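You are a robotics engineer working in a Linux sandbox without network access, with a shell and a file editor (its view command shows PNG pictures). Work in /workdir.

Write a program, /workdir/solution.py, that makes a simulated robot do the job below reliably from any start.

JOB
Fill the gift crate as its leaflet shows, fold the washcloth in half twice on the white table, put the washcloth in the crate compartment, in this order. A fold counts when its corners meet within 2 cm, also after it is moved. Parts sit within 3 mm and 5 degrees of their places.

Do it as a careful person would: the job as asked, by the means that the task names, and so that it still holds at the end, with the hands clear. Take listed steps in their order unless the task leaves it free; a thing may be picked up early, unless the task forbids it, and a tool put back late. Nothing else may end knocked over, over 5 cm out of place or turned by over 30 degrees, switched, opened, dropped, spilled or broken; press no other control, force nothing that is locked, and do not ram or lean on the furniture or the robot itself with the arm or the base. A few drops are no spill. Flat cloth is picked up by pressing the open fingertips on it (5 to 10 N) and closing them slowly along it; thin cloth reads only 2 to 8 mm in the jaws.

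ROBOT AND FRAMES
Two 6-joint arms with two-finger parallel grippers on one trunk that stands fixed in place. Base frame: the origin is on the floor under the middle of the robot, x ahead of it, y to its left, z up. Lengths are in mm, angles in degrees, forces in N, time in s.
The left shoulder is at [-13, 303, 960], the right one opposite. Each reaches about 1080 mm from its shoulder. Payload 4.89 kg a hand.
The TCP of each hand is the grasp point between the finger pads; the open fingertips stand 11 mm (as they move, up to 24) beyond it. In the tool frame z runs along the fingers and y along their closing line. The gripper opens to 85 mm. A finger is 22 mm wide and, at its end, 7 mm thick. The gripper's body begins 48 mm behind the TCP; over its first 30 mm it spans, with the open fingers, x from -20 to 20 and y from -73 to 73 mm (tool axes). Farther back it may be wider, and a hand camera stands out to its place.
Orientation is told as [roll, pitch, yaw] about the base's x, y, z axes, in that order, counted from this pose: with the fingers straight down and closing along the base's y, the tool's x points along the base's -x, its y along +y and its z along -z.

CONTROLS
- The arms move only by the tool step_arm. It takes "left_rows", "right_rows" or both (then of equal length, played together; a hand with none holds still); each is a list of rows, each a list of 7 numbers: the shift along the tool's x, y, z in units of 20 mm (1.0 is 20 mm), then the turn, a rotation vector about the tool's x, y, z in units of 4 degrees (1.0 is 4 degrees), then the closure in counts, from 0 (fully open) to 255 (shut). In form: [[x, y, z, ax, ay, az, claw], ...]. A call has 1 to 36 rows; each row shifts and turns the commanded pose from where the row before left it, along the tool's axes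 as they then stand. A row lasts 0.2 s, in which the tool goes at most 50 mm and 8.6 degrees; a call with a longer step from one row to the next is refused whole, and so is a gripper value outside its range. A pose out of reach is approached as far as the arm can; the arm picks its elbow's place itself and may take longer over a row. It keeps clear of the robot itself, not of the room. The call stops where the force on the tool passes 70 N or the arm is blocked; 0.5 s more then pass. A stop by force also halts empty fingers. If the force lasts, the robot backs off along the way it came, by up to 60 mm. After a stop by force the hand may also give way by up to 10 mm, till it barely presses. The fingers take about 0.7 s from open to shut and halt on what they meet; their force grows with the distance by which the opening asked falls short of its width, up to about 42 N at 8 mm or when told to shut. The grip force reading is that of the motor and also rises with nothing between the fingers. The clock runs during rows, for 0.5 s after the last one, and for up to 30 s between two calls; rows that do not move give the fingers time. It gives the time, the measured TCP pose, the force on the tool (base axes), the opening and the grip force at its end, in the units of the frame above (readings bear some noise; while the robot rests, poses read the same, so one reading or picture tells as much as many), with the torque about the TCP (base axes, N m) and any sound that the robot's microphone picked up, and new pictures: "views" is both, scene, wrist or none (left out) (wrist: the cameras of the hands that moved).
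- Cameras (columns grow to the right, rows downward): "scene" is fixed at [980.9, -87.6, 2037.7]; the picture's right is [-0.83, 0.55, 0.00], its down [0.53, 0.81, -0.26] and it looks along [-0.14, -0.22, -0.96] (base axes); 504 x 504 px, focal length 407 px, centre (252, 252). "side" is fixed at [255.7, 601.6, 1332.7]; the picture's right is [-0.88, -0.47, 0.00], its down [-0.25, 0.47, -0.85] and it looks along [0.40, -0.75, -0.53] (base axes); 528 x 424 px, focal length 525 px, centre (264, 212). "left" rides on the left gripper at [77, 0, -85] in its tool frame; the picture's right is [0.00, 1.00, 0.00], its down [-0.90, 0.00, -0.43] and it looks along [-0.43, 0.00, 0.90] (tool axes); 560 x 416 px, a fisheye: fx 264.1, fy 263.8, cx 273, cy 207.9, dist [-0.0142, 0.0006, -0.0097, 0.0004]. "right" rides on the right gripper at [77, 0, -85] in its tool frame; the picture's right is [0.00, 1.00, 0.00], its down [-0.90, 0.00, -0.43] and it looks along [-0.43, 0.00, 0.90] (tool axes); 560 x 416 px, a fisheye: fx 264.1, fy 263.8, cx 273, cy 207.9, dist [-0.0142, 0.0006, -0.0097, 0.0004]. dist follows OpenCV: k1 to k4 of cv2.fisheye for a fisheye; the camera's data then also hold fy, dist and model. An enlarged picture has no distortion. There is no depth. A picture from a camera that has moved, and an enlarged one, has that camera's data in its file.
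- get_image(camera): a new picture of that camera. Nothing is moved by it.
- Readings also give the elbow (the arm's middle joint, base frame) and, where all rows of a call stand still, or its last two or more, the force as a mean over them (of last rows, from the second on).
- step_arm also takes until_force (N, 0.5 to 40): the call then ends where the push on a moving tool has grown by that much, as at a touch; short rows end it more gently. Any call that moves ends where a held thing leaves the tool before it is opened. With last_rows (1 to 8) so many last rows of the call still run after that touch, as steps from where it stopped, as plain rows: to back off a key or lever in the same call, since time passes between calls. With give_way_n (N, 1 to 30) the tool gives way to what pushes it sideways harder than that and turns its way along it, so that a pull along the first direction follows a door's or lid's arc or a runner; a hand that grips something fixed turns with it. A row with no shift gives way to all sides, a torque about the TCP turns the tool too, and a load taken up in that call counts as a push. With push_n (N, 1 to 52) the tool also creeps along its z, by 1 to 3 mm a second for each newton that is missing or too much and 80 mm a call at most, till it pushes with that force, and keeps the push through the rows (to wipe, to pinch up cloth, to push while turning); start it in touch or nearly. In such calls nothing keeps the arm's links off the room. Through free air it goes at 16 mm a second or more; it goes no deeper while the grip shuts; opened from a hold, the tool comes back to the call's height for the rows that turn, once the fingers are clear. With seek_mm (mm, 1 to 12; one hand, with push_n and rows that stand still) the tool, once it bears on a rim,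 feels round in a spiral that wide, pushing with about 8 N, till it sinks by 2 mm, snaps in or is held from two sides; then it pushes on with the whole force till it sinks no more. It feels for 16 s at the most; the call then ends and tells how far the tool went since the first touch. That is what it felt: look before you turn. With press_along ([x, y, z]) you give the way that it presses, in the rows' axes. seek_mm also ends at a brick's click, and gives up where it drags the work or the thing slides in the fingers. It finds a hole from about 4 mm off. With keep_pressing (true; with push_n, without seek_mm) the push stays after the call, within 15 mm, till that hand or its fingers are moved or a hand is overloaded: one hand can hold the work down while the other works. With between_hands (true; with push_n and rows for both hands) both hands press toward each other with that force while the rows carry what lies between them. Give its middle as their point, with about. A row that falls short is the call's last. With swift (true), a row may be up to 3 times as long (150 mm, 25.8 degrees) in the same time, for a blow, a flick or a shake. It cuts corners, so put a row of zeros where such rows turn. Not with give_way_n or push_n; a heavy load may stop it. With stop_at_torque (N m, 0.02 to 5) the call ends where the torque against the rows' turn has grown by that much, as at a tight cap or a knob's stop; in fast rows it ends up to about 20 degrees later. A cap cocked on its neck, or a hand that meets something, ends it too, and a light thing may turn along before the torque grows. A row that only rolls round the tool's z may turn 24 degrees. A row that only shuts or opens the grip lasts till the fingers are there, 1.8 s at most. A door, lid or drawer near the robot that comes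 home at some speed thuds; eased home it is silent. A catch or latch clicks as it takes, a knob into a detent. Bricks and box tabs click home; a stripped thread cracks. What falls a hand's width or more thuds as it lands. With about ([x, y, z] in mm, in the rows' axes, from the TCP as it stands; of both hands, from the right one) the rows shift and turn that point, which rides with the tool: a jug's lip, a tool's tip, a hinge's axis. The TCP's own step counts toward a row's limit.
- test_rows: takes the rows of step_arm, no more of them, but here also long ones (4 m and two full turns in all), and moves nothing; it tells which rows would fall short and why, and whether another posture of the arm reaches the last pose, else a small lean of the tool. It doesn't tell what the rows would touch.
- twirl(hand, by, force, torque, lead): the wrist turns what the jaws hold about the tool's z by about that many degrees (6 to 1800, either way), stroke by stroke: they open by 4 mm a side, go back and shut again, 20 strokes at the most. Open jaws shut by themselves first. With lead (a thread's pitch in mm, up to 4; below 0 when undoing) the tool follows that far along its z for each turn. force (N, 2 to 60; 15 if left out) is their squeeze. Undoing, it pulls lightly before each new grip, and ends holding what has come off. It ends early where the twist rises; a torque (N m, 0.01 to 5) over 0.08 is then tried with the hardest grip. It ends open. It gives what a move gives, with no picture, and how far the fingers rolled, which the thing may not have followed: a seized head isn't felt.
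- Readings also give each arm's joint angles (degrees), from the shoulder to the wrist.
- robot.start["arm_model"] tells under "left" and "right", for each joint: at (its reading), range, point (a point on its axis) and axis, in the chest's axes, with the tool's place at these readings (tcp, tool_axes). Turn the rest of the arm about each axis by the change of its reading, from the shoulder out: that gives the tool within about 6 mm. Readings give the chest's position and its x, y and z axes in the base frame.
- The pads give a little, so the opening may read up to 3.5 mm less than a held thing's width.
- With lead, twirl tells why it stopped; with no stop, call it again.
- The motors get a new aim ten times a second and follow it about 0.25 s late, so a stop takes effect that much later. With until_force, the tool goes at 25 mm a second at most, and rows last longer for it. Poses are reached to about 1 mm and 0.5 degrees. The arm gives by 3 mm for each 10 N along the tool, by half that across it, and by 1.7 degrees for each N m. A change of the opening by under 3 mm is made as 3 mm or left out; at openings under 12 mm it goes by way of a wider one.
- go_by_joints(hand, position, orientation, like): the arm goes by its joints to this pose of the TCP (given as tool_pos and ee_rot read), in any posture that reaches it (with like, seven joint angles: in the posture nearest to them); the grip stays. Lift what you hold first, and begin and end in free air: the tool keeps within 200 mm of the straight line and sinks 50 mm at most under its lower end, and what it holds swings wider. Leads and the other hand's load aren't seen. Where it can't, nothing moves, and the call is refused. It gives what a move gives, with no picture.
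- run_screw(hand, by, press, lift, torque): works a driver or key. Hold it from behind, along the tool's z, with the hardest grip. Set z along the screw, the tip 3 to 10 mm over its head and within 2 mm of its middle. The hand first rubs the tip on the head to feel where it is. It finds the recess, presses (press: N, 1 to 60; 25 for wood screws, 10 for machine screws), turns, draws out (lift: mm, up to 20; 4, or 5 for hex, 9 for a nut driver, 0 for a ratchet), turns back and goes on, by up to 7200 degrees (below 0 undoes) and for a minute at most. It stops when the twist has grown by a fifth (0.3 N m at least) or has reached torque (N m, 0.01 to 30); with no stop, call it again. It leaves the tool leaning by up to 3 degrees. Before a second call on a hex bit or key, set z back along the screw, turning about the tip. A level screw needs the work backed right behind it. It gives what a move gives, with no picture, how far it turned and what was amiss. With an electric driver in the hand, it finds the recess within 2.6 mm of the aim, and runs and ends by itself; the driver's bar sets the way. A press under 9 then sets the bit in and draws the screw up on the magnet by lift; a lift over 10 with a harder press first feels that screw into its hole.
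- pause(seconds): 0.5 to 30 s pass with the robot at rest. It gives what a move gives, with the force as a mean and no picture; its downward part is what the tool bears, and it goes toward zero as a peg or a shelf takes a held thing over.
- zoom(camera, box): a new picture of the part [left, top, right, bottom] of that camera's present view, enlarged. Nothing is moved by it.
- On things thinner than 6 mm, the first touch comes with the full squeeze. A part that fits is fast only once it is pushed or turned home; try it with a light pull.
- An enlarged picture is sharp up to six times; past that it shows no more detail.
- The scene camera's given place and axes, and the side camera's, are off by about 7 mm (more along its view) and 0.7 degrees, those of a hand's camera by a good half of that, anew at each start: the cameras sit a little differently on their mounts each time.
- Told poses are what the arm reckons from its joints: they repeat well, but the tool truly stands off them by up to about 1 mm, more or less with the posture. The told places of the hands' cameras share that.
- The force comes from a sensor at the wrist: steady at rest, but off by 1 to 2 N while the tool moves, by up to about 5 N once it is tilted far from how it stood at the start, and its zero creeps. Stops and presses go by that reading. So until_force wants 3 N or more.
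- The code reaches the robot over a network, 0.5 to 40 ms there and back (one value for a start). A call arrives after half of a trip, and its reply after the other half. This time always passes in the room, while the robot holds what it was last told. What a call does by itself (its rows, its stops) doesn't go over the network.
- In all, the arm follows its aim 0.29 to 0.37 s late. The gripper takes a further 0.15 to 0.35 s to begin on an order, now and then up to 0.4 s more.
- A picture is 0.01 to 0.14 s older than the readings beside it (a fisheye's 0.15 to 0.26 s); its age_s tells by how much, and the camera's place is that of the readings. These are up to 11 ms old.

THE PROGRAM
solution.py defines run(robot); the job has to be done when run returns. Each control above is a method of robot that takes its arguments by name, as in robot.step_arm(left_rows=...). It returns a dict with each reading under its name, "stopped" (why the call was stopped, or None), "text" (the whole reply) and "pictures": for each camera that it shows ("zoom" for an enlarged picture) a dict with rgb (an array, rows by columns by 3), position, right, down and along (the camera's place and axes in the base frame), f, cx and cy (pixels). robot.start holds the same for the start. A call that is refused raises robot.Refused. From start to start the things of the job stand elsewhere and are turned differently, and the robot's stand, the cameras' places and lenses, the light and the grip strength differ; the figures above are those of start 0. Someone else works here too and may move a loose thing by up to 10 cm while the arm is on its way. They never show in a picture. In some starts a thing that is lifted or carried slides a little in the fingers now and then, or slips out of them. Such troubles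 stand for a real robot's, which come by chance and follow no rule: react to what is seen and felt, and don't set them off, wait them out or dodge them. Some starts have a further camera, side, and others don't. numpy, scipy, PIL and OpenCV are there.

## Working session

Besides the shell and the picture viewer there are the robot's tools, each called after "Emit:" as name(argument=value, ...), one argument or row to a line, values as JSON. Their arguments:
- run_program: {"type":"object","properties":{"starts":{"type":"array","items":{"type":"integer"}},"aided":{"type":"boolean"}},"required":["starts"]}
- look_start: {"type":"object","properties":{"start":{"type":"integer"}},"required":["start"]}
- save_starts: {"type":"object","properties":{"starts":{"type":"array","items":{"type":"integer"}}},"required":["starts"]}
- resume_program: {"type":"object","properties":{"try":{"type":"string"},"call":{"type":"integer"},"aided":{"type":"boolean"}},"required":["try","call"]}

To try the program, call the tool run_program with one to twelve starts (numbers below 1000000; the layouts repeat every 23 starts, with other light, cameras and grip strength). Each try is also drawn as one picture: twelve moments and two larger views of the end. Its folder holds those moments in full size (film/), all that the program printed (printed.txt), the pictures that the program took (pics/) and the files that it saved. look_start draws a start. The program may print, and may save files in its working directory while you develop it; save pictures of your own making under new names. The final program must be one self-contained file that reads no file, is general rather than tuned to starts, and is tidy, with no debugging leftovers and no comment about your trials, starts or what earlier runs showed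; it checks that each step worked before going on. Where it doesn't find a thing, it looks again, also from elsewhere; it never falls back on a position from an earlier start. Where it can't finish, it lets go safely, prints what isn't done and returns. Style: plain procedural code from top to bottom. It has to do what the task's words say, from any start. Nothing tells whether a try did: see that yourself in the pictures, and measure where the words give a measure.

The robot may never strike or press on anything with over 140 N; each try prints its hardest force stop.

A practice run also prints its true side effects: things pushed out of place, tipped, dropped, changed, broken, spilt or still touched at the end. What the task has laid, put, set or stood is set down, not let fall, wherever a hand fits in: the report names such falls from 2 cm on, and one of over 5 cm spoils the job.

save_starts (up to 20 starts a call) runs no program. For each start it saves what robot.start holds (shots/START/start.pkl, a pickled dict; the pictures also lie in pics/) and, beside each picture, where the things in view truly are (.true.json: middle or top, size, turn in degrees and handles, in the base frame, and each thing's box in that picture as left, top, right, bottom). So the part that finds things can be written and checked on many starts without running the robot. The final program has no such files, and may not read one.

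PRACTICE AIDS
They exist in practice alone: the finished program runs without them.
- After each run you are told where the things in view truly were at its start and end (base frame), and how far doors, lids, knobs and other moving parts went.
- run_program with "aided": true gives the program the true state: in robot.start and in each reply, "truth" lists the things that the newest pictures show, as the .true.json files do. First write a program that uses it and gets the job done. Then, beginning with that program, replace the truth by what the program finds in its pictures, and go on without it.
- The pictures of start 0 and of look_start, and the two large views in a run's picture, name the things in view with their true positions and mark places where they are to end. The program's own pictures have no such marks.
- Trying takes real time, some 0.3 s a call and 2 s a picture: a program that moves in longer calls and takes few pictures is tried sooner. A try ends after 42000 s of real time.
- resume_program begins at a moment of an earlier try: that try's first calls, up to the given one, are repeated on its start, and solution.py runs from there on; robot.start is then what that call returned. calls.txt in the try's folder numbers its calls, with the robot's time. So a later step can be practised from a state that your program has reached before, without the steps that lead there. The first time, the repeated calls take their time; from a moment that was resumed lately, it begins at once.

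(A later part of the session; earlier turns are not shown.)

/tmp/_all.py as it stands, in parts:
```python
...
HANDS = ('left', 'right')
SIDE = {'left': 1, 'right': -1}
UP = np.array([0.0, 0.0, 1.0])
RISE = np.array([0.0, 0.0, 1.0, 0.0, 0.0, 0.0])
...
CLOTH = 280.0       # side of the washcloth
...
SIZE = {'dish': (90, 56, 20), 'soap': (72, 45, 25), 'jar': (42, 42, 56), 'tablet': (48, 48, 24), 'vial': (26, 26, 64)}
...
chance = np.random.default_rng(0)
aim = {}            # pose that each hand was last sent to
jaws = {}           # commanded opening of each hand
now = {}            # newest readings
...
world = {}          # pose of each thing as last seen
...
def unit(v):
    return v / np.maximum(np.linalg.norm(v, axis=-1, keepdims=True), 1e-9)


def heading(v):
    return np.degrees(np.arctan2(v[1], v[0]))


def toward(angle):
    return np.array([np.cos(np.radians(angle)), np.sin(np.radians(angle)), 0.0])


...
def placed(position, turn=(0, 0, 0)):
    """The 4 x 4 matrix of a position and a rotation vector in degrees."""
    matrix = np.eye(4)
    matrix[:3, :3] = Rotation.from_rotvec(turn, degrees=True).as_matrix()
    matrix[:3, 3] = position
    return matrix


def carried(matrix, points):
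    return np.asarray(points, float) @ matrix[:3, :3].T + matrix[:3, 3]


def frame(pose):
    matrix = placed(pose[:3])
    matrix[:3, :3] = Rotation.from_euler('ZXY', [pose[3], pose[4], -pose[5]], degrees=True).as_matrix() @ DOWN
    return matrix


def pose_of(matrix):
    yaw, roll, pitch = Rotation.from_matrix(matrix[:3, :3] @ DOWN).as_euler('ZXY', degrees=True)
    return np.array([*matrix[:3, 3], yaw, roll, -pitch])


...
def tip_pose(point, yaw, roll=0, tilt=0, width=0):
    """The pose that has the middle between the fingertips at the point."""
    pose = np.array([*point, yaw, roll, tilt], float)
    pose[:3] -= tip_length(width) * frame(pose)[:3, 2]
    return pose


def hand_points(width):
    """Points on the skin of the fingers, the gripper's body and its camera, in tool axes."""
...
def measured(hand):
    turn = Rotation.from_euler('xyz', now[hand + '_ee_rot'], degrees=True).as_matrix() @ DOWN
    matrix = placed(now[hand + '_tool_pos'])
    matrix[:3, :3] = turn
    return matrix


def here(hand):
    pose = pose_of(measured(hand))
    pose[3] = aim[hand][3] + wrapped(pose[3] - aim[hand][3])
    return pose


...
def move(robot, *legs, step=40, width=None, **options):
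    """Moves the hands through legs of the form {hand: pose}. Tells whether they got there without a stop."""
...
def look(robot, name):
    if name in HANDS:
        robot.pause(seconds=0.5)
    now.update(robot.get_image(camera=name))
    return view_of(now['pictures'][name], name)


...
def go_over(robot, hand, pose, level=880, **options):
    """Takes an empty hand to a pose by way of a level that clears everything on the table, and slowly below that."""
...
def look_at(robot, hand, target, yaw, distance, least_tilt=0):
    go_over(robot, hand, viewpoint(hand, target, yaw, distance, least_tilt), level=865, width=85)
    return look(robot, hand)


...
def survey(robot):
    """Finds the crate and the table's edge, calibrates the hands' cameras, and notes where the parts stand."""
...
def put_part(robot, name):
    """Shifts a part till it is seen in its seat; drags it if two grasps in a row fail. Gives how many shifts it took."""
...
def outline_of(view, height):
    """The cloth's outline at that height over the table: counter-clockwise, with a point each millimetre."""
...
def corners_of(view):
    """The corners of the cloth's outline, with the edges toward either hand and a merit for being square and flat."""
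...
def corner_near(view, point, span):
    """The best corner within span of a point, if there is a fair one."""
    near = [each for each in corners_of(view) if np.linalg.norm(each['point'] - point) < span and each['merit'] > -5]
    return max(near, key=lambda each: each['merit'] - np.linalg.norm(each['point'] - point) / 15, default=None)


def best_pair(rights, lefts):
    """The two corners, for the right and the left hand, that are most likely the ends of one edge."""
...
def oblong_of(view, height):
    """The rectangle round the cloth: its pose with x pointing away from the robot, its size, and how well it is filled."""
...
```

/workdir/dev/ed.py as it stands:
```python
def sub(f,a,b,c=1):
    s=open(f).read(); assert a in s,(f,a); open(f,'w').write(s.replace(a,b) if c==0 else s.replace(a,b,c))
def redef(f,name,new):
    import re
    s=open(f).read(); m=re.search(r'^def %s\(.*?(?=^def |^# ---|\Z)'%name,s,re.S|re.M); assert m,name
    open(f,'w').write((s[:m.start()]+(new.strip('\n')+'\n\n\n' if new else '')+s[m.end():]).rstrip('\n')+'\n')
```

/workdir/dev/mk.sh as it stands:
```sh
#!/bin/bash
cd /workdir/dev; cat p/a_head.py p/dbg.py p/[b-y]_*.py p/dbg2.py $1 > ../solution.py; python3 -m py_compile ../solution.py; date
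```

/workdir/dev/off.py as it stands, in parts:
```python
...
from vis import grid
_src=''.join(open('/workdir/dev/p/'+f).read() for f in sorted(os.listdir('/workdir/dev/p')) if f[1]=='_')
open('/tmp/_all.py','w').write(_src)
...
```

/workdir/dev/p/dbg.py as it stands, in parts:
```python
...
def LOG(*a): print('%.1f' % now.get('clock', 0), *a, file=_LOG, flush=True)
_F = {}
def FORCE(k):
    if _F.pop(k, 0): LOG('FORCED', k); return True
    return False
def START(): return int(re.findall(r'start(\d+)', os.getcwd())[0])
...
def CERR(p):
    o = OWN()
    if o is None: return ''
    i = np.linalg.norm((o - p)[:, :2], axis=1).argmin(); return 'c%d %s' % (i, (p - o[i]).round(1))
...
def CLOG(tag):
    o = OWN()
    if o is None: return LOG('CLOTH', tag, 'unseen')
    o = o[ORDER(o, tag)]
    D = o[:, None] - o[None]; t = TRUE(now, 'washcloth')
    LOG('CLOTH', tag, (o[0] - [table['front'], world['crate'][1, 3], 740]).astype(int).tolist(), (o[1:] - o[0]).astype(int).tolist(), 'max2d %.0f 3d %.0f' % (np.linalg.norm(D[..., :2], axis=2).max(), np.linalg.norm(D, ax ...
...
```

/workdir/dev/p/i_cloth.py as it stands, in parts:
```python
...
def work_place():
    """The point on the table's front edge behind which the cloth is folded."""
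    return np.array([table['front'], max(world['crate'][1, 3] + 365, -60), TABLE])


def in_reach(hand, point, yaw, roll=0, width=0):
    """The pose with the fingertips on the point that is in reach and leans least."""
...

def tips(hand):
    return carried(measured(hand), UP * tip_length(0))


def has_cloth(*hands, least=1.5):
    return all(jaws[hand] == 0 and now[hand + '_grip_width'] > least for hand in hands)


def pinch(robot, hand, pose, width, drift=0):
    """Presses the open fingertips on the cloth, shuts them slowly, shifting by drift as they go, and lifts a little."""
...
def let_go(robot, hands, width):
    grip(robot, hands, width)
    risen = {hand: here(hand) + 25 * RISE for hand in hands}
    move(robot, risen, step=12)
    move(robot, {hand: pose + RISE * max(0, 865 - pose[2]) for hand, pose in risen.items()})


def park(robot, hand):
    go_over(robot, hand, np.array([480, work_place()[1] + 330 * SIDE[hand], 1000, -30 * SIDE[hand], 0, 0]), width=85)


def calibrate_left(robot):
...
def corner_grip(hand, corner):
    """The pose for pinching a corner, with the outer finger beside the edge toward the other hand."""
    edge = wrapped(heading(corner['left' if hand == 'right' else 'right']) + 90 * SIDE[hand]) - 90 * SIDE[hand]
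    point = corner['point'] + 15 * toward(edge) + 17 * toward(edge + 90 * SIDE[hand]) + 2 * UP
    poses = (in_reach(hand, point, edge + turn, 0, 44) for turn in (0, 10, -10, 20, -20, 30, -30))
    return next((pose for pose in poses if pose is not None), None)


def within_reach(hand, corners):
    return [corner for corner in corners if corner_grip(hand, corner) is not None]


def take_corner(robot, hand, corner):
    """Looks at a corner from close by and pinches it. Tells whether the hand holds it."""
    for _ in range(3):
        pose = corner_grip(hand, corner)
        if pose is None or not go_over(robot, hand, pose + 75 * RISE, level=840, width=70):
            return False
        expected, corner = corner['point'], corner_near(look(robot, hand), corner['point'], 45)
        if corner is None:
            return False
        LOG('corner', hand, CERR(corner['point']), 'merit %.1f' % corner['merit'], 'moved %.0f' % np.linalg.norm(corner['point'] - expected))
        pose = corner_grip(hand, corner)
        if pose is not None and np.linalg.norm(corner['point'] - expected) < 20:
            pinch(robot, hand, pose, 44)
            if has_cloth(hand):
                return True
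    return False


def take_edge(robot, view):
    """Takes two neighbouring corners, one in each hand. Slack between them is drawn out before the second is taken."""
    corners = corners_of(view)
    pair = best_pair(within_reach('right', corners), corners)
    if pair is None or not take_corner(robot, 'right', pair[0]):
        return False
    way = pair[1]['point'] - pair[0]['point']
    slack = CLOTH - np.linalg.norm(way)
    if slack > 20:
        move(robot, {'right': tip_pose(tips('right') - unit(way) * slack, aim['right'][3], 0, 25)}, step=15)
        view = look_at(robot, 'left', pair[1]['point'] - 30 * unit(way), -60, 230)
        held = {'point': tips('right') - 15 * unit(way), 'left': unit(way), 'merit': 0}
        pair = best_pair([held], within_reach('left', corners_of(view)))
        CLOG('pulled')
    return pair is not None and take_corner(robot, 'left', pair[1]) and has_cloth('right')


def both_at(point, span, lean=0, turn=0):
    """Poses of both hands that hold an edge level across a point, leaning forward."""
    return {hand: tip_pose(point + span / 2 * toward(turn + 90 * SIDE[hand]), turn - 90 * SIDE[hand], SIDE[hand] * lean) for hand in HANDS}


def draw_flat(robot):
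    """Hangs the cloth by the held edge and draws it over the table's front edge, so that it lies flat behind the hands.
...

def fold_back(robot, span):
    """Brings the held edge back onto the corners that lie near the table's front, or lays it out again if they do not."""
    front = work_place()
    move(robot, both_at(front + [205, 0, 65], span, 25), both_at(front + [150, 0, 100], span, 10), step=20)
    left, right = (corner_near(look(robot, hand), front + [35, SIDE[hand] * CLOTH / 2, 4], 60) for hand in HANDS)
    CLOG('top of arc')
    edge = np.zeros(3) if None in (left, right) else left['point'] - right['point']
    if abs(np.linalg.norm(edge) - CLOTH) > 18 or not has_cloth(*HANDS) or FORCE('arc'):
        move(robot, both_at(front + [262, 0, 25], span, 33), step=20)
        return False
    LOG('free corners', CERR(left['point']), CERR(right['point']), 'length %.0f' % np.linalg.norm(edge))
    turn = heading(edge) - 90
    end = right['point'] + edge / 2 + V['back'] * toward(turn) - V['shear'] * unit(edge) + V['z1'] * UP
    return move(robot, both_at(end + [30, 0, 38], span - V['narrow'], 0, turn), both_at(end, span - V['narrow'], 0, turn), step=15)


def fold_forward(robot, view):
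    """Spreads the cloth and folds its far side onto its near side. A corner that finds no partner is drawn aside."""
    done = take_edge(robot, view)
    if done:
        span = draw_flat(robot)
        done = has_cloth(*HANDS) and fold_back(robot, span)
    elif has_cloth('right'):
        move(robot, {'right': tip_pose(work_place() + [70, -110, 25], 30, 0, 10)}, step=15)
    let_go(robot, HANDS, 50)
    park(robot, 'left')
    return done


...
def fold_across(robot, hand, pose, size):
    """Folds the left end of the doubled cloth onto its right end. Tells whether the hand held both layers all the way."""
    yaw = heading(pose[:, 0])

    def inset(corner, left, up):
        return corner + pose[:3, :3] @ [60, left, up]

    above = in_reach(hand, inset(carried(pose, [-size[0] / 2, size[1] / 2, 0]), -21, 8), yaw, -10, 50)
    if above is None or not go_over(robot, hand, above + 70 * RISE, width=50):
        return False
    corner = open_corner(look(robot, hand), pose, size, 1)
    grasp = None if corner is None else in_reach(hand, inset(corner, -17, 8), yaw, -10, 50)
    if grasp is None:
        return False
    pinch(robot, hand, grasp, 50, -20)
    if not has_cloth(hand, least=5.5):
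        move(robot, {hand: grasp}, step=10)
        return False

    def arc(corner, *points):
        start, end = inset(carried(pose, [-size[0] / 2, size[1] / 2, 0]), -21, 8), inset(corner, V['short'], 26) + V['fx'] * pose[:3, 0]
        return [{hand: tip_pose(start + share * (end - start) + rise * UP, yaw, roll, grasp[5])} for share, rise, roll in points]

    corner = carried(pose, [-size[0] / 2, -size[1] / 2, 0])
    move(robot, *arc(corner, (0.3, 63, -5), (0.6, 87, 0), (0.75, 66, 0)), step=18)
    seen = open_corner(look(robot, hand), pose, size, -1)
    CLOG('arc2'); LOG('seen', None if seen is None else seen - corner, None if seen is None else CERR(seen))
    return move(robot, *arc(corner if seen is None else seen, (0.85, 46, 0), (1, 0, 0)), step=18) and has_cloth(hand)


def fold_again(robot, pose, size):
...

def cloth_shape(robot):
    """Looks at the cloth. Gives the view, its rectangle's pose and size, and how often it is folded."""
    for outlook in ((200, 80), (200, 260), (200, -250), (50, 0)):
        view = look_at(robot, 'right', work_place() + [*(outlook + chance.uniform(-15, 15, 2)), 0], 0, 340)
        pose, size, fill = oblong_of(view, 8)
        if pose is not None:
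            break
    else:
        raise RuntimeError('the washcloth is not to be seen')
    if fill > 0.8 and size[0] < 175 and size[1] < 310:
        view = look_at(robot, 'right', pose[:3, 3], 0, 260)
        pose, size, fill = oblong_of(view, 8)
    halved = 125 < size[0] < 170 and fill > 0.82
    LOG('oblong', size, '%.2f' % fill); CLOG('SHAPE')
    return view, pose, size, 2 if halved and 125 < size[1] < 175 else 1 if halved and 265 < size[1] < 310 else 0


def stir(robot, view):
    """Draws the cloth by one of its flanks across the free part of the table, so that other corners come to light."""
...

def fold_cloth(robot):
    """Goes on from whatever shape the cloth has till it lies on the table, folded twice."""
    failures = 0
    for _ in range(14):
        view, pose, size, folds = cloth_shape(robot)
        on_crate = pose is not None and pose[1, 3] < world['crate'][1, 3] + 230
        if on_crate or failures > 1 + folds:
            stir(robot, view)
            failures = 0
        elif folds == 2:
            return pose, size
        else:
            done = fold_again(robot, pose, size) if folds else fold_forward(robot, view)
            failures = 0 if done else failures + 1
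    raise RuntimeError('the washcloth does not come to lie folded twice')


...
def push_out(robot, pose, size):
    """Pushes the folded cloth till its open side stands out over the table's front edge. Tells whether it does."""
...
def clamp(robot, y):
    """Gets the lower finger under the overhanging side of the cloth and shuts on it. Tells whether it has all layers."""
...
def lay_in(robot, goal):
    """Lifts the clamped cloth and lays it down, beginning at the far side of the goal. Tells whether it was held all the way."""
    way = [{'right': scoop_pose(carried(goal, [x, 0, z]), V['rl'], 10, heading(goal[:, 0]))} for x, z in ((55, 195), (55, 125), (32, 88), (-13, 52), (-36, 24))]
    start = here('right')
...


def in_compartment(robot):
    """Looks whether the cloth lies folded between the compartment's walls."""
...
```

```bash
cd /workdir/dev; rm -rf p_019; cp -r p p_019; cat > /tmp/e.py <<'E'
import sys; sys.path.insert(0,'/workdir/dev')
from ed import *
import os; os.chdir('/workdir/dev/p'); F='i_cloth.py'
sub(F,'''def tips(hand):''','''def in_crate(points):
    return np.all(np.abs(carried(np.linalg.inv(world['crate']), points)) < (104, 184, 38), axis=1)


def tips(hand):''')
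sub(F,"return next((pose for pose in poses if pose is not None), None)\n\n\ndef within_reach","return next((pose for pose in poses if pose is not None and not in_crate(carried(frame(pose), hand_points(60))).any()), None)\n\n\ndef within_reach")
redef(F,'take_corner','''def take_corner(robot, hand, corner):
    """Looks at a corner from close by and pinches it. Gives the corner's merit, or None if the hand does not hold it."""
    for _ in range(3):
        pose = corner_grip(hand, corner)
        if pose is None or not go_over(robot, hand, pose + 75 * RISE, level=840, width=70):
            return None
        expected, corner = corner['point'], corner_near(look(robot, hand), corner['point'], 45)
        if corner is None:
            return None
        LOG('corner', hand, CERR(corner['point']), 'merit %.1f' % corner['merit'], 'moved %.0f' % np.linalg.norm(corner['point'] - expected))
        pose = corner_grip(hand, corner)
        if pose is not None and np.linalg.norm(corner['point'] - expected) < 20:
            pinch(robot, hand, pose, 44)
            if has_cloth(hand):
                return corner['merit']
    return None
''')
redef(F,'take_edge','''def take_edge(robot, view):
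    """Takes two neighbouring corners, one in each hand, drawing out the slack between them. Gives the lesser merit, or None."""
    corners = corners_of(view)
    pair = best_pair(within_reach('right', corners), corners)
    first = pair and take_corner(robot, 'right', pair[0])
    if first is None:
        return None
    way = pair[1]['point'] - pair[0]['point']
    slack = CLOTH - np.linalg.norm(way)
    if slack > 20:
        move(robot, {'right': tip_pose(tips('right') - unit(way) * slack, aim['right'][3], 0, 25)}, step=15)
        view = look_at(robot, 'left', pair[1]['point'] - 30 * unit(way), -60, 230)
        held = {'point': tips('right') - 15 * unit(way), 'left': unit(way), 'merit': 0}
        pair = best_pair([held], within_reach('left', corners_of(view)))
        CLOG('pulled')
    second = pair and take_corner(robot, 'left', pair[1])
    return min(first, second) if second is not None and has_cloth('right') else None
''')
redef(F,'fold_back','''def fold_back(robot, span, clean):
    """Lifts the held edge to see the two free corners. If the edge is held cleanly, lays it on them, else flat again.

    Tells whether the cloth was spread.
    """
    front = work_place()
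    move(robot, both_at(front + [205, 0, 65], span, 25), both_at(front + [150, 0, 100], span, 10), step=20)
    left, right = (corner_near(look(robot, hand), front + [35, SIDE[hand] * CLOTH / 2, 4], 60) for hand in HANDS)
    CLOG('top of arc')
    edge = np.zeros(3) if None in (left, right) else left['point'] - right['point']
    spread = abs(np.linalg.norm(edge) - CLOTH) < 18 and has_cloth(*HANDS)
    if not spread or not clean or FORCE('arc'):
        LOG('LAID FLAT', spread, clean)
        move(robot, both_at(front + [262, 0, 25], span, 33), step=20)
        return spread
    LOG('free corners', CERR(left['point']), CERR(right['point']), 'length %.0f' % np.linalg.norm(edge))
    turn = heading(edge) - 90
    end = right['point'] + edge / 2 + V['back'] * toward(turn) - V['shear'] * unit(edge) + V['z1'] * UP
    return move(robot, both_at(end + [30, 0, 38], span - V['narrow'], 0, turn), both_at(end, span - V['narrow'], 0, turn), step=15)
''')
redef(F,'fold_forward','''def fold_forward(robot, view, least_merit):
    """Spreads the cloth and, unless a corner is lumpy or twisted, folds its far side onto its near side.

    A corner that finds no partner is drawn aside. Tells whether the cloth was spread.
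    """
    merit, spread = take_edge(robot, view), False
    if merit is not None:
        thin = all(now[hand + '_grip_width'] < 9 for hand in HANDS)
        span = draw_flat(robot)
        spread = has_cloth(*HANDS) and fold_back(robot, span, thin and merit > least_merit and span > CLOTH - 38)
    elif has_cloth('right'):
        move(robot, {'right': tip_pose(work_place() + [70, -110, 25], 30, 0, 10)}, step=15)
    let_go(robot, HANDS, 50)
    park(robot, 'left')
    return spread
''')
sub(F,"""    halved = 125 < size[0] < 170 and fill > 0.82
""","""    halved = 128 < size[0] < 158 and fill > 0.86
""")
sub(F,"2 if halved and 125 < size[1] < 175 else 1 if halved and 265 < size[1] < 310 else 0","2 if halved and 132 < size[1] < 162 else 1 if halved and 268 < size[1] < 303 else 0")
redef(F,'fold_cloth','''def fold_cloth(robot):
    """Goes on from whatever shape the cloth has till it lies on the table, folded twice."""
    failures = 0
    for tries in range(16):
        view, pose, size, folds = cloth_shape(robot)
        if failures > 1 + folds or in_crate(outline_of(view, 8)).sum() > 40:
            stir(robot, view)
            failures = 0
        elif folds == 2:
            return pose, size
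        else:
            done = fold_again(robot, pose, size) if folds else fold_forward(robot, view, -2.1 - 0.2 * tries)
            failures = 0 if done else failures + 1
    raise RuntimeError('the washcloth does not come to lie folded twice')
''')
redef(F,'cloth_shape','''def cloth_shape(robot):
    """Looks at the cloth. Gives the view, its rectangle's pose and size, and how often it is folded."""
    for outlook in ((200, 80), (200, 260), (200, -250), (50, 0)):
        view = look_at(robot, 'right', work_place() + [*(outlook + chance.uniform(-15, 15, 2)), 0], 0, 340)
        pose, size, fill = oblong_of(view, 8)
        if fill > 0.8 and size[0] < 175 and size[1] < 310:
            view = look_at(robot, 'right', pose[:3, 3], 0, 260)
            pose, size, fill = oblong_of(view, 8)
        if pose is not None:
            LOG('oblong', size, '%.2f' % fill); CLOG('SHAPE')
            halved = 128 < size[0] < 158 and fill > 0.86
            return view, pose, size, 2 if halved and 132 < size[1] < 162 else 1 if halved and 268 < size[1] < 303 else 0
    raise RuntimeError('the washcloth is not to be seen')
''')
sub(F,"-21, 8), yaw, -10, 50)","-V['deep'] - 4, 8), yaw, -10, 50)")
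sub(F,"in_reach(hand, inset(corner, -17, 8), yaw, -10, 50)","in_reach(hand, inset(corner, -V['deep'], 8), yaw, -10, 16 + 2 * V['deep'])")
sub(F,"pinch(robot, hand, grasp, 50, -20)","pinch(robot, hand, grasp, 16 + 2 * V['deep'], -3 - V['deep'])")
sub(F,"-size[0] / 2, size[1] / 2, 0]), -21, 8), inset(corner","-size[0] / 2, size[1] / 2, 0]), -V['deep'] - 4, 8), inset(corner")
E
python3 /tmp/e.py; cat > x7.py <<'E'
K = START() % 23
V = dict(back=29, shear=(7, 6)[K % 2], z1=13, narrow=(14, 18)[K % 2], deep=(17, 20)[K // 2 % 2], short=(44, 49)[K // 2 % 2], fx=1.5, over=33, cl=45, rl=40, dy=-12, R=0)
rng = np.random.default_rng(START())
if K in (0, 2, 5, 7): _F['arc'] = 1
def unclamp(robot):
    CLOG('laid')
    T = measured('right'); back = np.array([*T[:3, 2], 0, 0, 0]); nrm = np.array([*T[:3, 1], 0, 0, 0]); X = np.array([1., 0, 0, 0, 0, 0])
    loose = here('right'); R = V['R']
    loose += 1.5 * back - nrm * (0 if R == 2 else 13)
    move(robot, {'right': loose}, step=4, width=36)
    CLOG('opened')
    if R == 0: move(robot, {'right': loose - 45 * back}, {'right': loose - 60 * back + 60 * RISE}, step=8)
    if R == 3: move(robot, {'right': loose - 45 * back}, {'right': loose - 60 * back + 60 * RISE}, step=30)
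    if R == 1: move(robot, {'right': loose - 26 * X - 11 * RISE}, {'right': loose - 26 * X - 11 * RISE - 30 * back}, {'right': loose - 26 * X - 30 * back + 60 * RISE}, step=6)
    if R == 2: move(robot, {'right': loose - 14 * X}, {'right': loose - 14 * X - 30 * back}, {'right': loose - 14 * X - 30 * back + 60 * RISE}, step=6)
    CLOG('freed')
_cs = cloth_shape; _count = [0]
def cloth_shape(robot):
    _count[0] += 1
    if _count[0] > 10: raise RuntimeError('enough')
    return _cs(robot)
def run(robot):
    now.update(robot.start); aim.update({h: pose_of(measured(h)) for h in HANDS}); jaws.update(left=85, right=85)
    LOG('V', V)
    try:
        survey(robot)
        for name in SIZE:
            if world[name][1, 3] > world['crate'][1, 3] + 120 and name != 'soap' or name == 'dish': put_part(robot, name)
        calibrate_left(robot)
        pose, size = fold_cloth(robot)
        for i, R in enumerate(rng.permutation(4)):
            V.update(R=int(R), cl=int(rng.choice([35, 45])), rl=int(rng.choice([30, 40]))); LOG('CYCLE', i, V['R'], V['cl'], V['rl'])
            if not push_out(robot, pose, size) or not clamp(robot, pose[1, 3] + V['dy']): LOG('FAILED clamp'); break
            lay_in(robot, world['crate'] @ placed([0, 78 + V['dy'], 6]) if i == 3 else placed(work_place() + [105, -40 + V['dy'], 0]))
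            unclamp(robot)
            if i == 3: in_compartment(robot)
            else:
                _, pose, size, folds = _cs(robot)
    except RuntimeError as e: LOG('FAILED', e)
E
./mk.sh x7.py
```

```text
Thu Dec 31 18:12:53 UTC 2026
```

Emit:
run_program(
  starts=[115,116,117,118,119,120,121,122,123,124,125,126],
  aided=true,
)

```text
start 115: the program ran to its end; ended at 712 s after 350 calls; force stops 0; side effects: none; picture: runs/020_start115/film.png
truly, at the start (base frame, mm): bamboo soap dish middle [684.0, -185.0, 750.0], turned 104.0 degrees; honey soap middle [850.0, -731.0, 752.0], turned -32.0 degrees; bath salts jar middle [703.0, -341.0, 768.0], turned 4.0 degrees; pink bath tablet middle [732.0, -722.0, 752.0], turned -116.0 degrees; bath oil vial middle [708.0, -474.0, 772.0], turned 135.0 degrees; washcloth middle [859.0, -31.0, 758.0], its own corners [[918.0, 10.0, 743.0], [956.0, -85.0, 743.0], [727.0, -36.0, 743.0], [871.0, 104.0, 743.0]], 36% lying open; white table top [980.0, -272.0, 740.0], turned -90.0 degrees; crate compartment top [875.0, -388.0, 746.0], turned -90.0 degrees
truly, at the end (base frame, mm): bamboo soap dish middle [838.0, -546.0, 762.0], turned -88.0 degrees; honey soap middle [850.0, -731.0, 752.0], turned -32.0 degrees; bath salts jar middle [925.0, -530.0, 780.0], turned 8.0 degrees; pink bath tablet middle [732.0, -722.0, 752.0], turned -116.0 degrees; bath oil vial middle [708.0, -474.0, 772.0], turned 135.0 degrees; washcloth middle [888.0, -388.0, 760.0], its own corners [[849.0, -467.0, 753.0], [837.0, -456.0, 749.0], [800.0, -439.0, 759.0], [828.0, -448.0, 773.0]], 31% lying open; white table top [980.0, -272.0, 740.0], turned -90.0 degrees; crate compartment top [876.0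, -392.0, 746.0], turned -89.0 degrees; gift crate middle [877.0, -471.0, 757.0], turned -89.0 degrees; gift set leaflet middle [1169.0, -301.0, 873.0], turned -84.0 degrees; batch card middle [790.0, 390.0, 890.0], turned -87.0 degrees

start 116: the program ran to its end; ended at 404 s after 214 calls; force stops 0; side effects: none; picture: runs/020_start116/film.png
truly, at the start (base frame, mm): bamboo soap dish middle [736.0, -215.0, 750.0], turned -86.0 degrees; honey soap middle [703.0, -386.0, 752.0], turned -83.0 degrees; bath salts jar middle [862.0, -731.0, 768.0], turned 65.0 degrees; pink bath tablet middle [744.0, -728.0, 752.0], turned 180.0 degrees; bath oil vial middle [688.0, -492.0, 772.0], turned 118.0 degrees; washcloth middle [779.0, 17.0, 756.0], its own corners [[854.0, 31.0, 745.0], [850.0, -78.0, 743.0], [650.0, 73.0, 743.0], [846.0, 132.0, 744.0]], 39% lying open; white table top [980.0, -272.0, 740.0], turned -90.0 degrees; crate compartment top [875.0, -388.0, 746.0], turned -90.0 degrees; gift crate middle [875.0, -467.0, 757.0], turned -90.0 degrees
truly, at the end (base frame, mm): bamboo soap dish middle [835.0, -540.0, 762.0], turned -90.0 degrees; honey soap middle [703.0, -386.0, 752.0], turned -83.0 degrees; bath salts jar middle [862.0, -731.0, 768.0], turned 65.0 degrees; pink bath tablet middle [744.0, -728.0, 752.0], turned 180.0 degrees; bath oil vial middle [688.0, -492.0, 772.0], turned 118.0 degrees; washcloth middle [868.0, -396.0, 758.0], its own corners [[801.0, -455.0, 770.0], [800.0, -457.0, 750.0], [814.0, -469.0, 755.0], [807.0, -467.0, 763.0]], 28% lying open; white table top [980.0, -272.0, 740.0], turned -90.0 degrees; crate compartment top [875.0, -388.0, 746.0], turned -90.0 degrees; gift crate middle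 [875.0, -467.0, 757.0], turned -90.0 degrees; gift set leaflet middle [1152.0, -361.0, 873.0], turned -84.0 degrees; batch card middle [790.0, 390.0, 890.0], turned -87.0 degrees

start 117: the program ran to its end; ended at 682 s after 353 calls; force stops 0; side effects: none; picture: runs/020_start117/film.png
truly, at the start (base frame, mm): bamboo soap dish middle [779.0, -6.0, 750.0], turned 65.0 degrees; honey soap middle [695.0, -178.0, 752.0], turned -125.0 degrees; bath salts jar middle [666.0, -364.0, 768.0], turned 46.0 degrees; pink bath tablet middle [660.0, -441.0, 752.0], turned -105.0 degrees; bath oil vial middle [741.0, -455.0, 772.0], turned 100.0 degrees; washcloth middle [834.0, 189.0, 758.0], its own corners [[918.0, 191.0, 750.0], [907.0, 99.0, 743.0], [715.0, 240.0, 743.0], [897.0, 303.0, 744.0]], 35% lying open; white table top [980.0, -72.0, 740.0], turned -90.0 degrees; crate compartment top [875.0, -188.0, 746.0], turned -90.0 degrees; gift crate middle [875.0, -267.0, 757.0], turned -90.0 degrees
truly, at the end (base frame, mm): bamboo soap dish middle [835.0, -342.0, 762.0], turned -90.0 degrees; honey soap middle [695.0, -178.0, 752.0], turned -125.0 degrees; bath salts jar middle [666.0, -364.0, 768.0], turned 46.0 degrees; pink bath tablet middle [660.0, -441.0, 752.0], turned -105.0 degrees; bath oil vial middle [741.0, -455.0, 772.0], turned 100.0 degrees; washcloth middle [879.0, -197.0, 758.0], its own corners [[819.0, -255.0, 773.0], [805.0, -255.0, 749.0], [824.0, -271.0, 754.0], [821.0, -270.0, 765.0]], 29% lying open; white table top [980.0, -72.0, 740.0], turned -90.0 degrees; crate compartment top [875.0, -188.0, 746.0], turned -90.0 degrees; gift crate middle [875.0, -267.0, 757.0], turned -90.0 degrees; gift set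 leaflet middle [1103.0, -200.0, 873.0], turned -93.0 degrees; batch card middle [790.0, 590.0, 890.0], turned -87.0 degrees

start 118: the program ran to its end; ended at 416 s after 218 calls; force stops 0; side effects: none; picture: runs/020_start118/film.png
truly, at the start (base frame, mm): bamboo soap dish middle [696.0, -9.0, 750.0], turned -51.0 degrees; honey soap middle [706.0, -205.0, 752.0], turned 1.0 degrees; bath salts jar middle [701.0, -285.0, 768.0], turned -41.0 degrees; pink bath tablet middle [784.0, -518.0, 752.0], turned -50.0 degrees; bath oil vial middle [723.0, -437.0, 772.0], turned 60.0 degrees; washcloth middle [840.0, 161.0, 756.0], its own corners [[928.0, 139.0, 743.0], [894.0, 48.0, 743.0], [711.0, 232.0, 743.0], [927.0, 267.0, 743.0]], 43% lying open; white table top [980.0, -72.0, 740.0], turned -90.0 degrees; crate compartment top [875.0, -188.0, 746.0], turned -90.0 degrees
truly, at the end (base frame, mm): bamboo soap dish middle [835.0, -340.0, 762.0], turned -90.0 degrees; honey soap middle [706.0, -205.0, 752.0], turned 1.0 degrees; bath salts jar middle [701.0, -285.0, 768.0], turned -41.0 degrees; pink bath tablet middle [784.0, -518.0, 752.0], turned -50.0 degrees; bath oil vial middle [723.0, -437.0, 772.0], turned 60.0 degrees; washcloth middle [886.0, -183.0, 758.0], its own corners [[822.0, -246.0, 764.0], [789.0, -237.0, 749.0], [847.0, -252.0, 755.0], [847.0, -258.0, 760.0]], 31% lying open; white table top [980.0, -72.0, 740.0], turned -90.0 degrees; crate compartment top [875.0, -188.0, 746.0], turned -90.0 degrees; gift crate middle [875.0, -267.0, 757.0], turned -90.0 degrees; gift set leaflet middle [1150.0, -96.0, 873.0], turned -104.0 degrees; batch card middle [790.0, 590.0, 890.0], turned -87.0 degrees

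start 119: the program ran to its end; ended at 426 s after 216 calls; force stops 0; side effects: none; picture: runs/020_start119/film.png
truly, at the start (base frame, mm): bamboo soap dish middle [666.0, 27.0, 750.0], turned 88.0 degrees; honey soap middle [707.0, -218.0, 752.0], turned 119.0 degrees; bath salts jar middle [694.0, -532.0, 768.0], turned -173.0 degrees; pink bath tablet middle [710.0, -446.0, 752.0], turned -163.0 degrees; bath oil vial middle [657.0, -352.0, 772.0], turned -169.0 degrees; washcloth middle [802.0, 160.0, 758.0], its own corners [[859.0, 180.0, 743.0], [884.0, 75.0, 743.0], [663.0, 187.0, 744.0], [857.0, 279.0, 744.0]], 40% lying open; white table top [980.0, -72.0, 740.0], turned -90.0 degrees; crate compartment top [875.0, -188.0, 746.0], turned -90.0 degrees
truly, at the end (base frame, mm): bamboo soap dish middle [836.0, -341.0, 762.0], turned -90.0 degrees; honey soap middle [707.0, -218.0, 752.0], turned 119.0 degrees; bath salts jar middle [694.0, -532.0, 768.0], turned -173.0 degrees; pink bath tablet middle [710.0, -446.0, 752.0], turned -163.0 degrees; bath oil vial middle [657.0, -352.0, 772.0], turned -169.0 degrees; washcloth middle [869.0, -198.0, 759.0], its own corners [[811.0, -262.0, 771.0], [796.0, -258.0, 749.0], [824.0, -274.0, 753.0], [821.0, -279.0, 763.0]], 28% lying open; white table top [980.0, -72.0, 740.0], turned -90.0 degrees; crate compartment top [875.0, -187.0, 746.0], turned -90.0 degrees; gift crate middle [875.0, -267.0, 757.0], turned -90.0 degrees; gift set leaflet middle [1161.0, -159.0, 873.0], turned -96.0 degrees; batch card middle [790.0, 590.0, 890.0], turned -87.0 degrees

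start 120: the program ran to its end; ended at 482 s after 252 calls; force stops 0; side effects: none; picture: runs/020_start120/film.png
truly, at the start (base frame, mm): bamboo soap dish middle [764.0, -178.0, 750.0], turned -118.0 degrees; honey soap middle [771.0, -320.0, 752.0], turned -83.0 degrees; bath salts jar middle [773.0, -431.0, 768.0], turned 150.0 degrees; pink bath tablet middle [834.0, -576.0, 752.0], turned -141.0 degrees; bath oil vial middle [705.0, -284.0, 772.0], turned 5.0 degrees; washcloth middle [844.0, 84.0, 757.0], its own corners [[926.0, 101.0, 743.0], [926.0, -1.0, 743.0], [718.0, 132.0, 743.0], [895.0, 196.0, 744.0]], 36% lying open; white table top [1030.0, -122.0, 740.0], turned -90.0 degrees; crate compartment top [925.0, -238.0, 746.0], turned -90.0 degrees
truly, at the end (base frame, mm): bamboo soap dish middle [885.0, -390.0, 762.0], turned 90.0 degrees; honey soap middle [771.0, -320.0, 752.0], turned -83.0 degrees; bath salts jar middle [773.0, -431.0, 768.0], turned 150.0 degrees; pink bath tablet middle [834.0, -576.0, 752.0], turned -141.0 degrees; bath oil vial middle [705.0, -284.0, 772.0], turned 5.0 degrees; washcloth middle [924.0, -243.0, 760.0], its own corners [[881.0, -321.0, 757.0], [877.0, -319.0, 749.0], [837.0, -285.0, 757.0], [862.0, -306.0, 778.0]], 28% lying open; white table top [1030.0, -122.0, 740.0], turned -90.0 degrees; crate compartment top [925.0, -237.0, 746.0], turned -90.0 degrees; gift crate middle [925.0, -317.0, 757.0], turned -90.0 degrees; gift set leaflet middle [1190.0, -287.0, 873.0], turned -86.0 degrees; batch card middle [840.0, 540.0, 890.0], turned -87.0 degrees

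start 121: the program ran to its end; ended at 509 s after 272 calls; force stops 0; side effects: none; picture: runs/020_start121/film.png
truly, at the start (base frame, mm): bamboo soap dish middle [680.0, -5.0, 750.0], turned 1.0 degrees; honey soap middle [712.0, -303.0, 752.0], turned 154.0 degrees; bath salts jar middle [856.0, -491.0, 768.0], turned -9.0 degrees; pink bath tablet middle [734.0, -497.0, 752.0], turned 13.0 degrees; bath oil vial middle [656.0, -426.0, 772.0], turned 33.0 degrees; washcloth middle [884.0, 158.0, 760.0], its own corners [[962.0, 188.0, 743.0], [973.0, 87.0, 743.0], [755.0, 180.0, 743.0], [905.0, 290.0, 743.0]], 35% lying open; white table top [980.0, -72.0, 740.0], turned -90.0 degrees; crate compartment top [875.0, -188.0, 746.0], turned -90.0 degrees
truly, at the end (base frame, mm): bamboo soap dish middle [836.0, -340.0, 762.0], turned -90.0 degrees; honey soap middle [712.0, -303.0, 752.0], turned 154.0 degrees; bath salts jar middle [856.0, -491.0, 768.0], turned -9.0 degrees; pink bath tablet middle [734.0, -497.0, 752.0], turned 13.0 degrees; bath oil vial middle [656.0, -426.0, 772.0], turned 33.0 degrees; washcloth middle [876.0, -192.0, 759.0], its own corners [[830.0, -271.0, 763.0], [829.0, -268.0, 753.0], [807.0, -256.0, 751.0], [807.0, -252.0, 769.0]], 28% lying open; white table top [980.0, -72.0, 740.0], turned -90.0 degrees; crate compartment top [875.0, -187.0, 746.0], turned -90.0 degrees; gift crate middle [875.0, -267.0, 757.0], turned -90.0 degrees; gift set leaflet middle [1091.0, -113.0, 873.0], turned -90.0 degrees; batch card middle [790.0, 590.0, 890.0], turned -87.0 degrees
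solution.py:938: RuntimeWarning: invalid value encountered in arccos
  LOG('located', name, middle_of(name, pose), 'lean %.0f' % np.degrees(np.arccos(pose[2, 2])), 'q %.2f' % quality, TR(name, pose))

start 122: the program ran to its end; ended at 556 s after 290 calls; force stops 0; side effects: none; picture: runs/020_start122/film.png
truly, at the start (base frame, mm): bamboo soap dish middle [710.0, -274.0, 750.0], turned -67.0 degrees; honey soap middle [707.0, -392.0, 752.0], turned 112.0 degrees; bath salts jar middle [705.0, -115.0, 768.0], turned 10.0 degrees; pink bath tablet middle [909.0, -632.0, 752.0], turned -88.0 degrees; bath oil vial middle [679.0, -479.0, 772.0], turned -107.0 degrees; washcloth middle [850.0, 43.0, 757.0], its own corners [[935.0, 76.0, 744.0], [955.0, -14.0, 743.0], [706.0, 34.0, 743.0], [869.0, 176.0, 744.0]], 42% lying open; white table top [980.0, -172.0, 740.0], turned -90.0 degrees; crate compartment top [875.0, -288.0, 746.0], turned -90.0 degrees; gift crate middle [875.0, -367.0, 757.0], turned -90.0 degrees
truly, at the end (base frame, mm): bamboo soap dish middle [840.0, -442.0, 762.0], turned -90.0 degrees; honey soap middle [707.0, -392.0, 752.0], turned 112.0 degrees; bath salts jar middle [924.0, -429.0, 780.0], turned 12.0 degrees; pink bath tablet middle [909.0, -632.0, 752.0], turned -88.0 degrees; bath oil vial middle [679.0, -479.0, 772.0], turned -107.0 degrees; washcloth middle [875.0, -293.0, 758.0], its own corners [[824.0, -371.0, 763.0], [823.0, -369.0, 753.0], [810.0, -358.0, 749.0], [803.0, -349.0, 768.0]], 27% lying open; white table top [980.0, -172.0, 740.0], turned -90.0 degrees; crate compartment top [879.0, -289.0, 746.0], turned -90.0 degrees; gift crate middle [879.0, -369.0, 757.0], turned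 -90.0 degrees; gift set leaflet middle [1148.0, -398.0, 873.0], turned -93.0 degrees; batch card middle [790.0, 490.0, 890.0], turned -87.0 degrees

start 123: the program ran to its end; ended at 423 s after 220 calls; force stops 0; side effects: none; picture: runs/020_start123/film.png
truly, at the start (base frame, mm): bamboo soap dish middle [696.0, -109.0, 750.0], turned 131.0 degrees; honey soap middle [775.0, -635.0, 752.0], turned -77.0 degrees; bath salts jar middle [702.0, -294.0, 768.0], turned -76.0 degrees; pink bath tablet middle [715.0, -498.0, 752.0], turned -92.0 degrees; bath oil vial middle [730.0, -439.0, 772.0], turned -80.0 degrees; washcloth middle [835.0, 79.0, 757.0], its own corners [[912.0, 131.0, 746.0], [951.0, 40.0, 743.0], [694.0, 50.0, 743.0], [818.0, 208.0, 744.0]], 39% lying open; white table top [980.0, -172.0, 740.0], turned -90.0 degrees; crate compartment top [875.0, -288.0, 746.0], turned -90.0 degrees
truly, at the end (base frame, mm): bamboo soap dish middle [835.0, -441.0, 762.0], turned 91.0 degrees; honey soap middle [775.0, -635.0, 752.0], turned -77.0 degrees; bath salts jar middle [702.0, -294.0, 768.0], turned -76.0 degrees; pink bath tablet middle [715.0, -498.0, 752.0], turned -92.0 degrees; bath oil vial middle [730.0, -439.0, 772.0], turned -80.0 degrees; washcloth middle [865.0, -299.0, 758.0], its own corners [[797.0, -358.0, 770.0], [799.0, -359.0, 749.0], [811.0, -373.0, 754.0], [809.0, -376.0, 763.0]], 28% lying open; white table top [980.0, -172.0, 740.0], turned -90.0 degrees; crate compartment top [875.0, -288.0, 746.0], turned -90.0 degrees; gift crate middle [875.0, -367.0, 757.0], turned -90.0 degrees; gift set leaflet middle [1148.0, -397.0, 873.0], turned -85.0 degrees; batch card middle [790.0, 490.0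, 890.0], turned -87.0 degrees

start 124: the program ran to its end; ended at 423 s after 221 calls; force stops 0; side effects: none; picture: runs/020_start124/film.png
truly, at the start (base frame, mm): bamboo soap dish middle [702.0, 44.0, 750.0], turned -117.0 degrees; honey soap middle [708.0, -312.0, 752.0], turned -123.0 degrees; bath salts jar middle [814.0, -505.0, 768.0], turned -148.0 degrees; pink bath tablet middle [689.0, -520.0, 752.0], turned 158.0 degrees; bath oil vial middle [721.0, -440.0, 772.0], turned 78.0 degrees; washcloth middle [865.0, 165.0, 758.0], its own corners [[941.0, 203.0, 743.0], [966.0, 128.0, 751.0], [731.0, 161.0, 744.0], [889.0, 283.0, 744.0]], 35% lying open; white table top [980.0, -72.0, 740.0], turned -90.0 degrees; crate compartment top [875.0, -188.0, 746.0], turned -90.0 degrees; gift crate middle [875.0, -267.0, 757.0], turned -90.0 degrees
truly, at the end (base frame, mm): bamboo soap dish middle [836.0, -341.0, 762.0], turned -90.0 degrees; honey soap middle [708.0, -312.0, 752.0], turned -123.0 degrees; bath salts jar middle [814.0, -505.0, 768.0], turned -148.0 degrees; pink bath tablet middle [689.0, -520.0, 752.0], turned 158.0 degrees; bath oil vial middle [721.0, -440.0, 772.0], turned 78.0 degrees; washcloth middle [872.0, -194.0, 758.0], its own corners [[809.0, -257.0, 769.0], [798.0, -256.0, 750.0], [826.0, -272.0, 754.0], [818.0, -271.0, 762.0]], 28% lying open; white table top [980.0, -72.0, 740.0], turned -90.0 degrees; crate compartment top [875.0, -188.0, 746.0], turned -90.0 degrees; gift crate middle [875.0, -267.0, 757.0], turned -90.0 degrees; gift set leaflet middle [1170.0, -187.0, 873.0], turned -83.0 degrees; batch card middle [790.0, 590.0, 890.0], turned -87.0 degrees

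start 125: the program ran to its end; ended at 436 s after 235 calls; force stops 0; side effects: none; picture: runs/020_start125/film.png
truly, at the start (base frame, mm): bamboo soap dish middle [747.0, -120.0, 750.0], turned 70.0 degrees; honey soap middle [697.0, -323.0, 752.0], turned -118.0 degrees; bath salts jar middle [713.0, -663.0, 768.0], turned 114.0 degrees; pink bath tablet middle [681.0, -581.0, 752.0], turned -63.0 degrees; bath oil vial middle [711.0, -515.0, 772.0], turned -73.0 degrees; washcloth middle [888.0, 36.0, 758.0], its own corners [[974.0, 62.0, 747.0], [992.0, -8.0, 754.0], [752.0, 20.0, 744.0], [916.0, 152.0, 744.0]], 36% lying open; white table top [980.0, -172.0, 740.0], turned -90.0 degrees; crate compartment top [875.0, -288.0, 746.0], turned -90.0 degrees
truly, at the end (base frame, mm): bamboo soap dish middle [835.0, -441.0, 762.0], turned -90.0 degrees; honey soap middle [697.0, -323.0, 752.0], turned -118.0 degrees; bath salts jar middle [713.0, -663.0, 768.0], turned 114.0 degrees; pink bath tablet middle [681.0, -581.0, 752.0], turned -63.0 degrees; bath oil vial middle [711.0, -515.0, 772.0], turned -73.0 degrees; washcloth middle [874.0, -294.0, 758.0], its own corners [[804.0, -353.0, 769.0], [803.0, -352.0, 749.0], [827.0, -371.0, 753.0], [814.0, -368.0, 761.0]], 27% lying open; white table top [980.0, -172.0, 740.0], turned -90.0 degrees; crate compartment top [875.0, -288.0, 746.0], turned -90.0 degrees; gift crate middle [875.0, -367.0, 757.0], turned -90.0 degrees; gift set leaflet middle [1150.0, -219.0, 873.0], turned -76.0 degrees; batch card middle [790.0, 490.0, 890.0], turned -87.0 degrees

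start 126: the program ran to its end; ended at 526 s after 277 calls; force stops 0; side effects: none; picture: runs/020_start126/film.png
truly, at the start (base frame, mm): bamboo soap dish middle [712.0, -161.0, 750.0], turned 60.0 degrees; honey soap middle [726.0, -348.0, 752.0], turned 85.0 degrees; bath salts jar middle [710.0, -457.0, 768.0], turned 15.0 degrees; pink bath tablet middle [644.0, -447.0, 752.0], turned 179.0 degrees; bath oil vial middle [720.0, -634.0, 772.0], turned 53.0 degrees; washcloth middle [864.0, 34.0, 757.0], its own corners [[938.0, 84.0, 743.0], [978.0, -5.0, 743.0], [736.0, 22.0, 743.0], [834.0, 168.0, 743.0]], 37% lying open; white table top [980.0, -172.0, 740.0], turned -90.0 degrees; crate compartment top [875.0, -288.0, 746.0], turned -90.0 degrees
truly, at the end (base frame, mm): bamboo soap dish middle [833.0, -442.0, 762.0], turned 89.0 degrees; honey soap middle [726.0, -348.0, 752.0], turned 85.0 degrees; bath salts jar middle [710.0, -457.0, 768.0], turned 15.0 degrees; pink bath tablet middle [644.0, -447.0, 752.0], turned 179.0 degrees; bath oil vial middle [720.0, -634.0, 772.0], turned 53.0 degrees; washcloth middle [874.0, -292.0, 759.0], its own corners [[834.0, -374.0, 763.0], [829.0, -372.0, 751.0], [793.0, -345.0, 749.0], [809.0, -352.0, 770.0]], 28% lying open; white table top [980.0, -172.0, 740.0], turned -90.0 degrees; crate compartment top [874.0, -288.0, 746.0], turned -90.0 degrees; gift crate middle [874.0, -367.0, 757.0], turned -90.0 degrees; gift set leaflet middle [1163.0, -195.0, 873.0], turned -81.0 degrees; batch card middle [790.0, 490.0, 890.0], turned -87.0 degrees
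```

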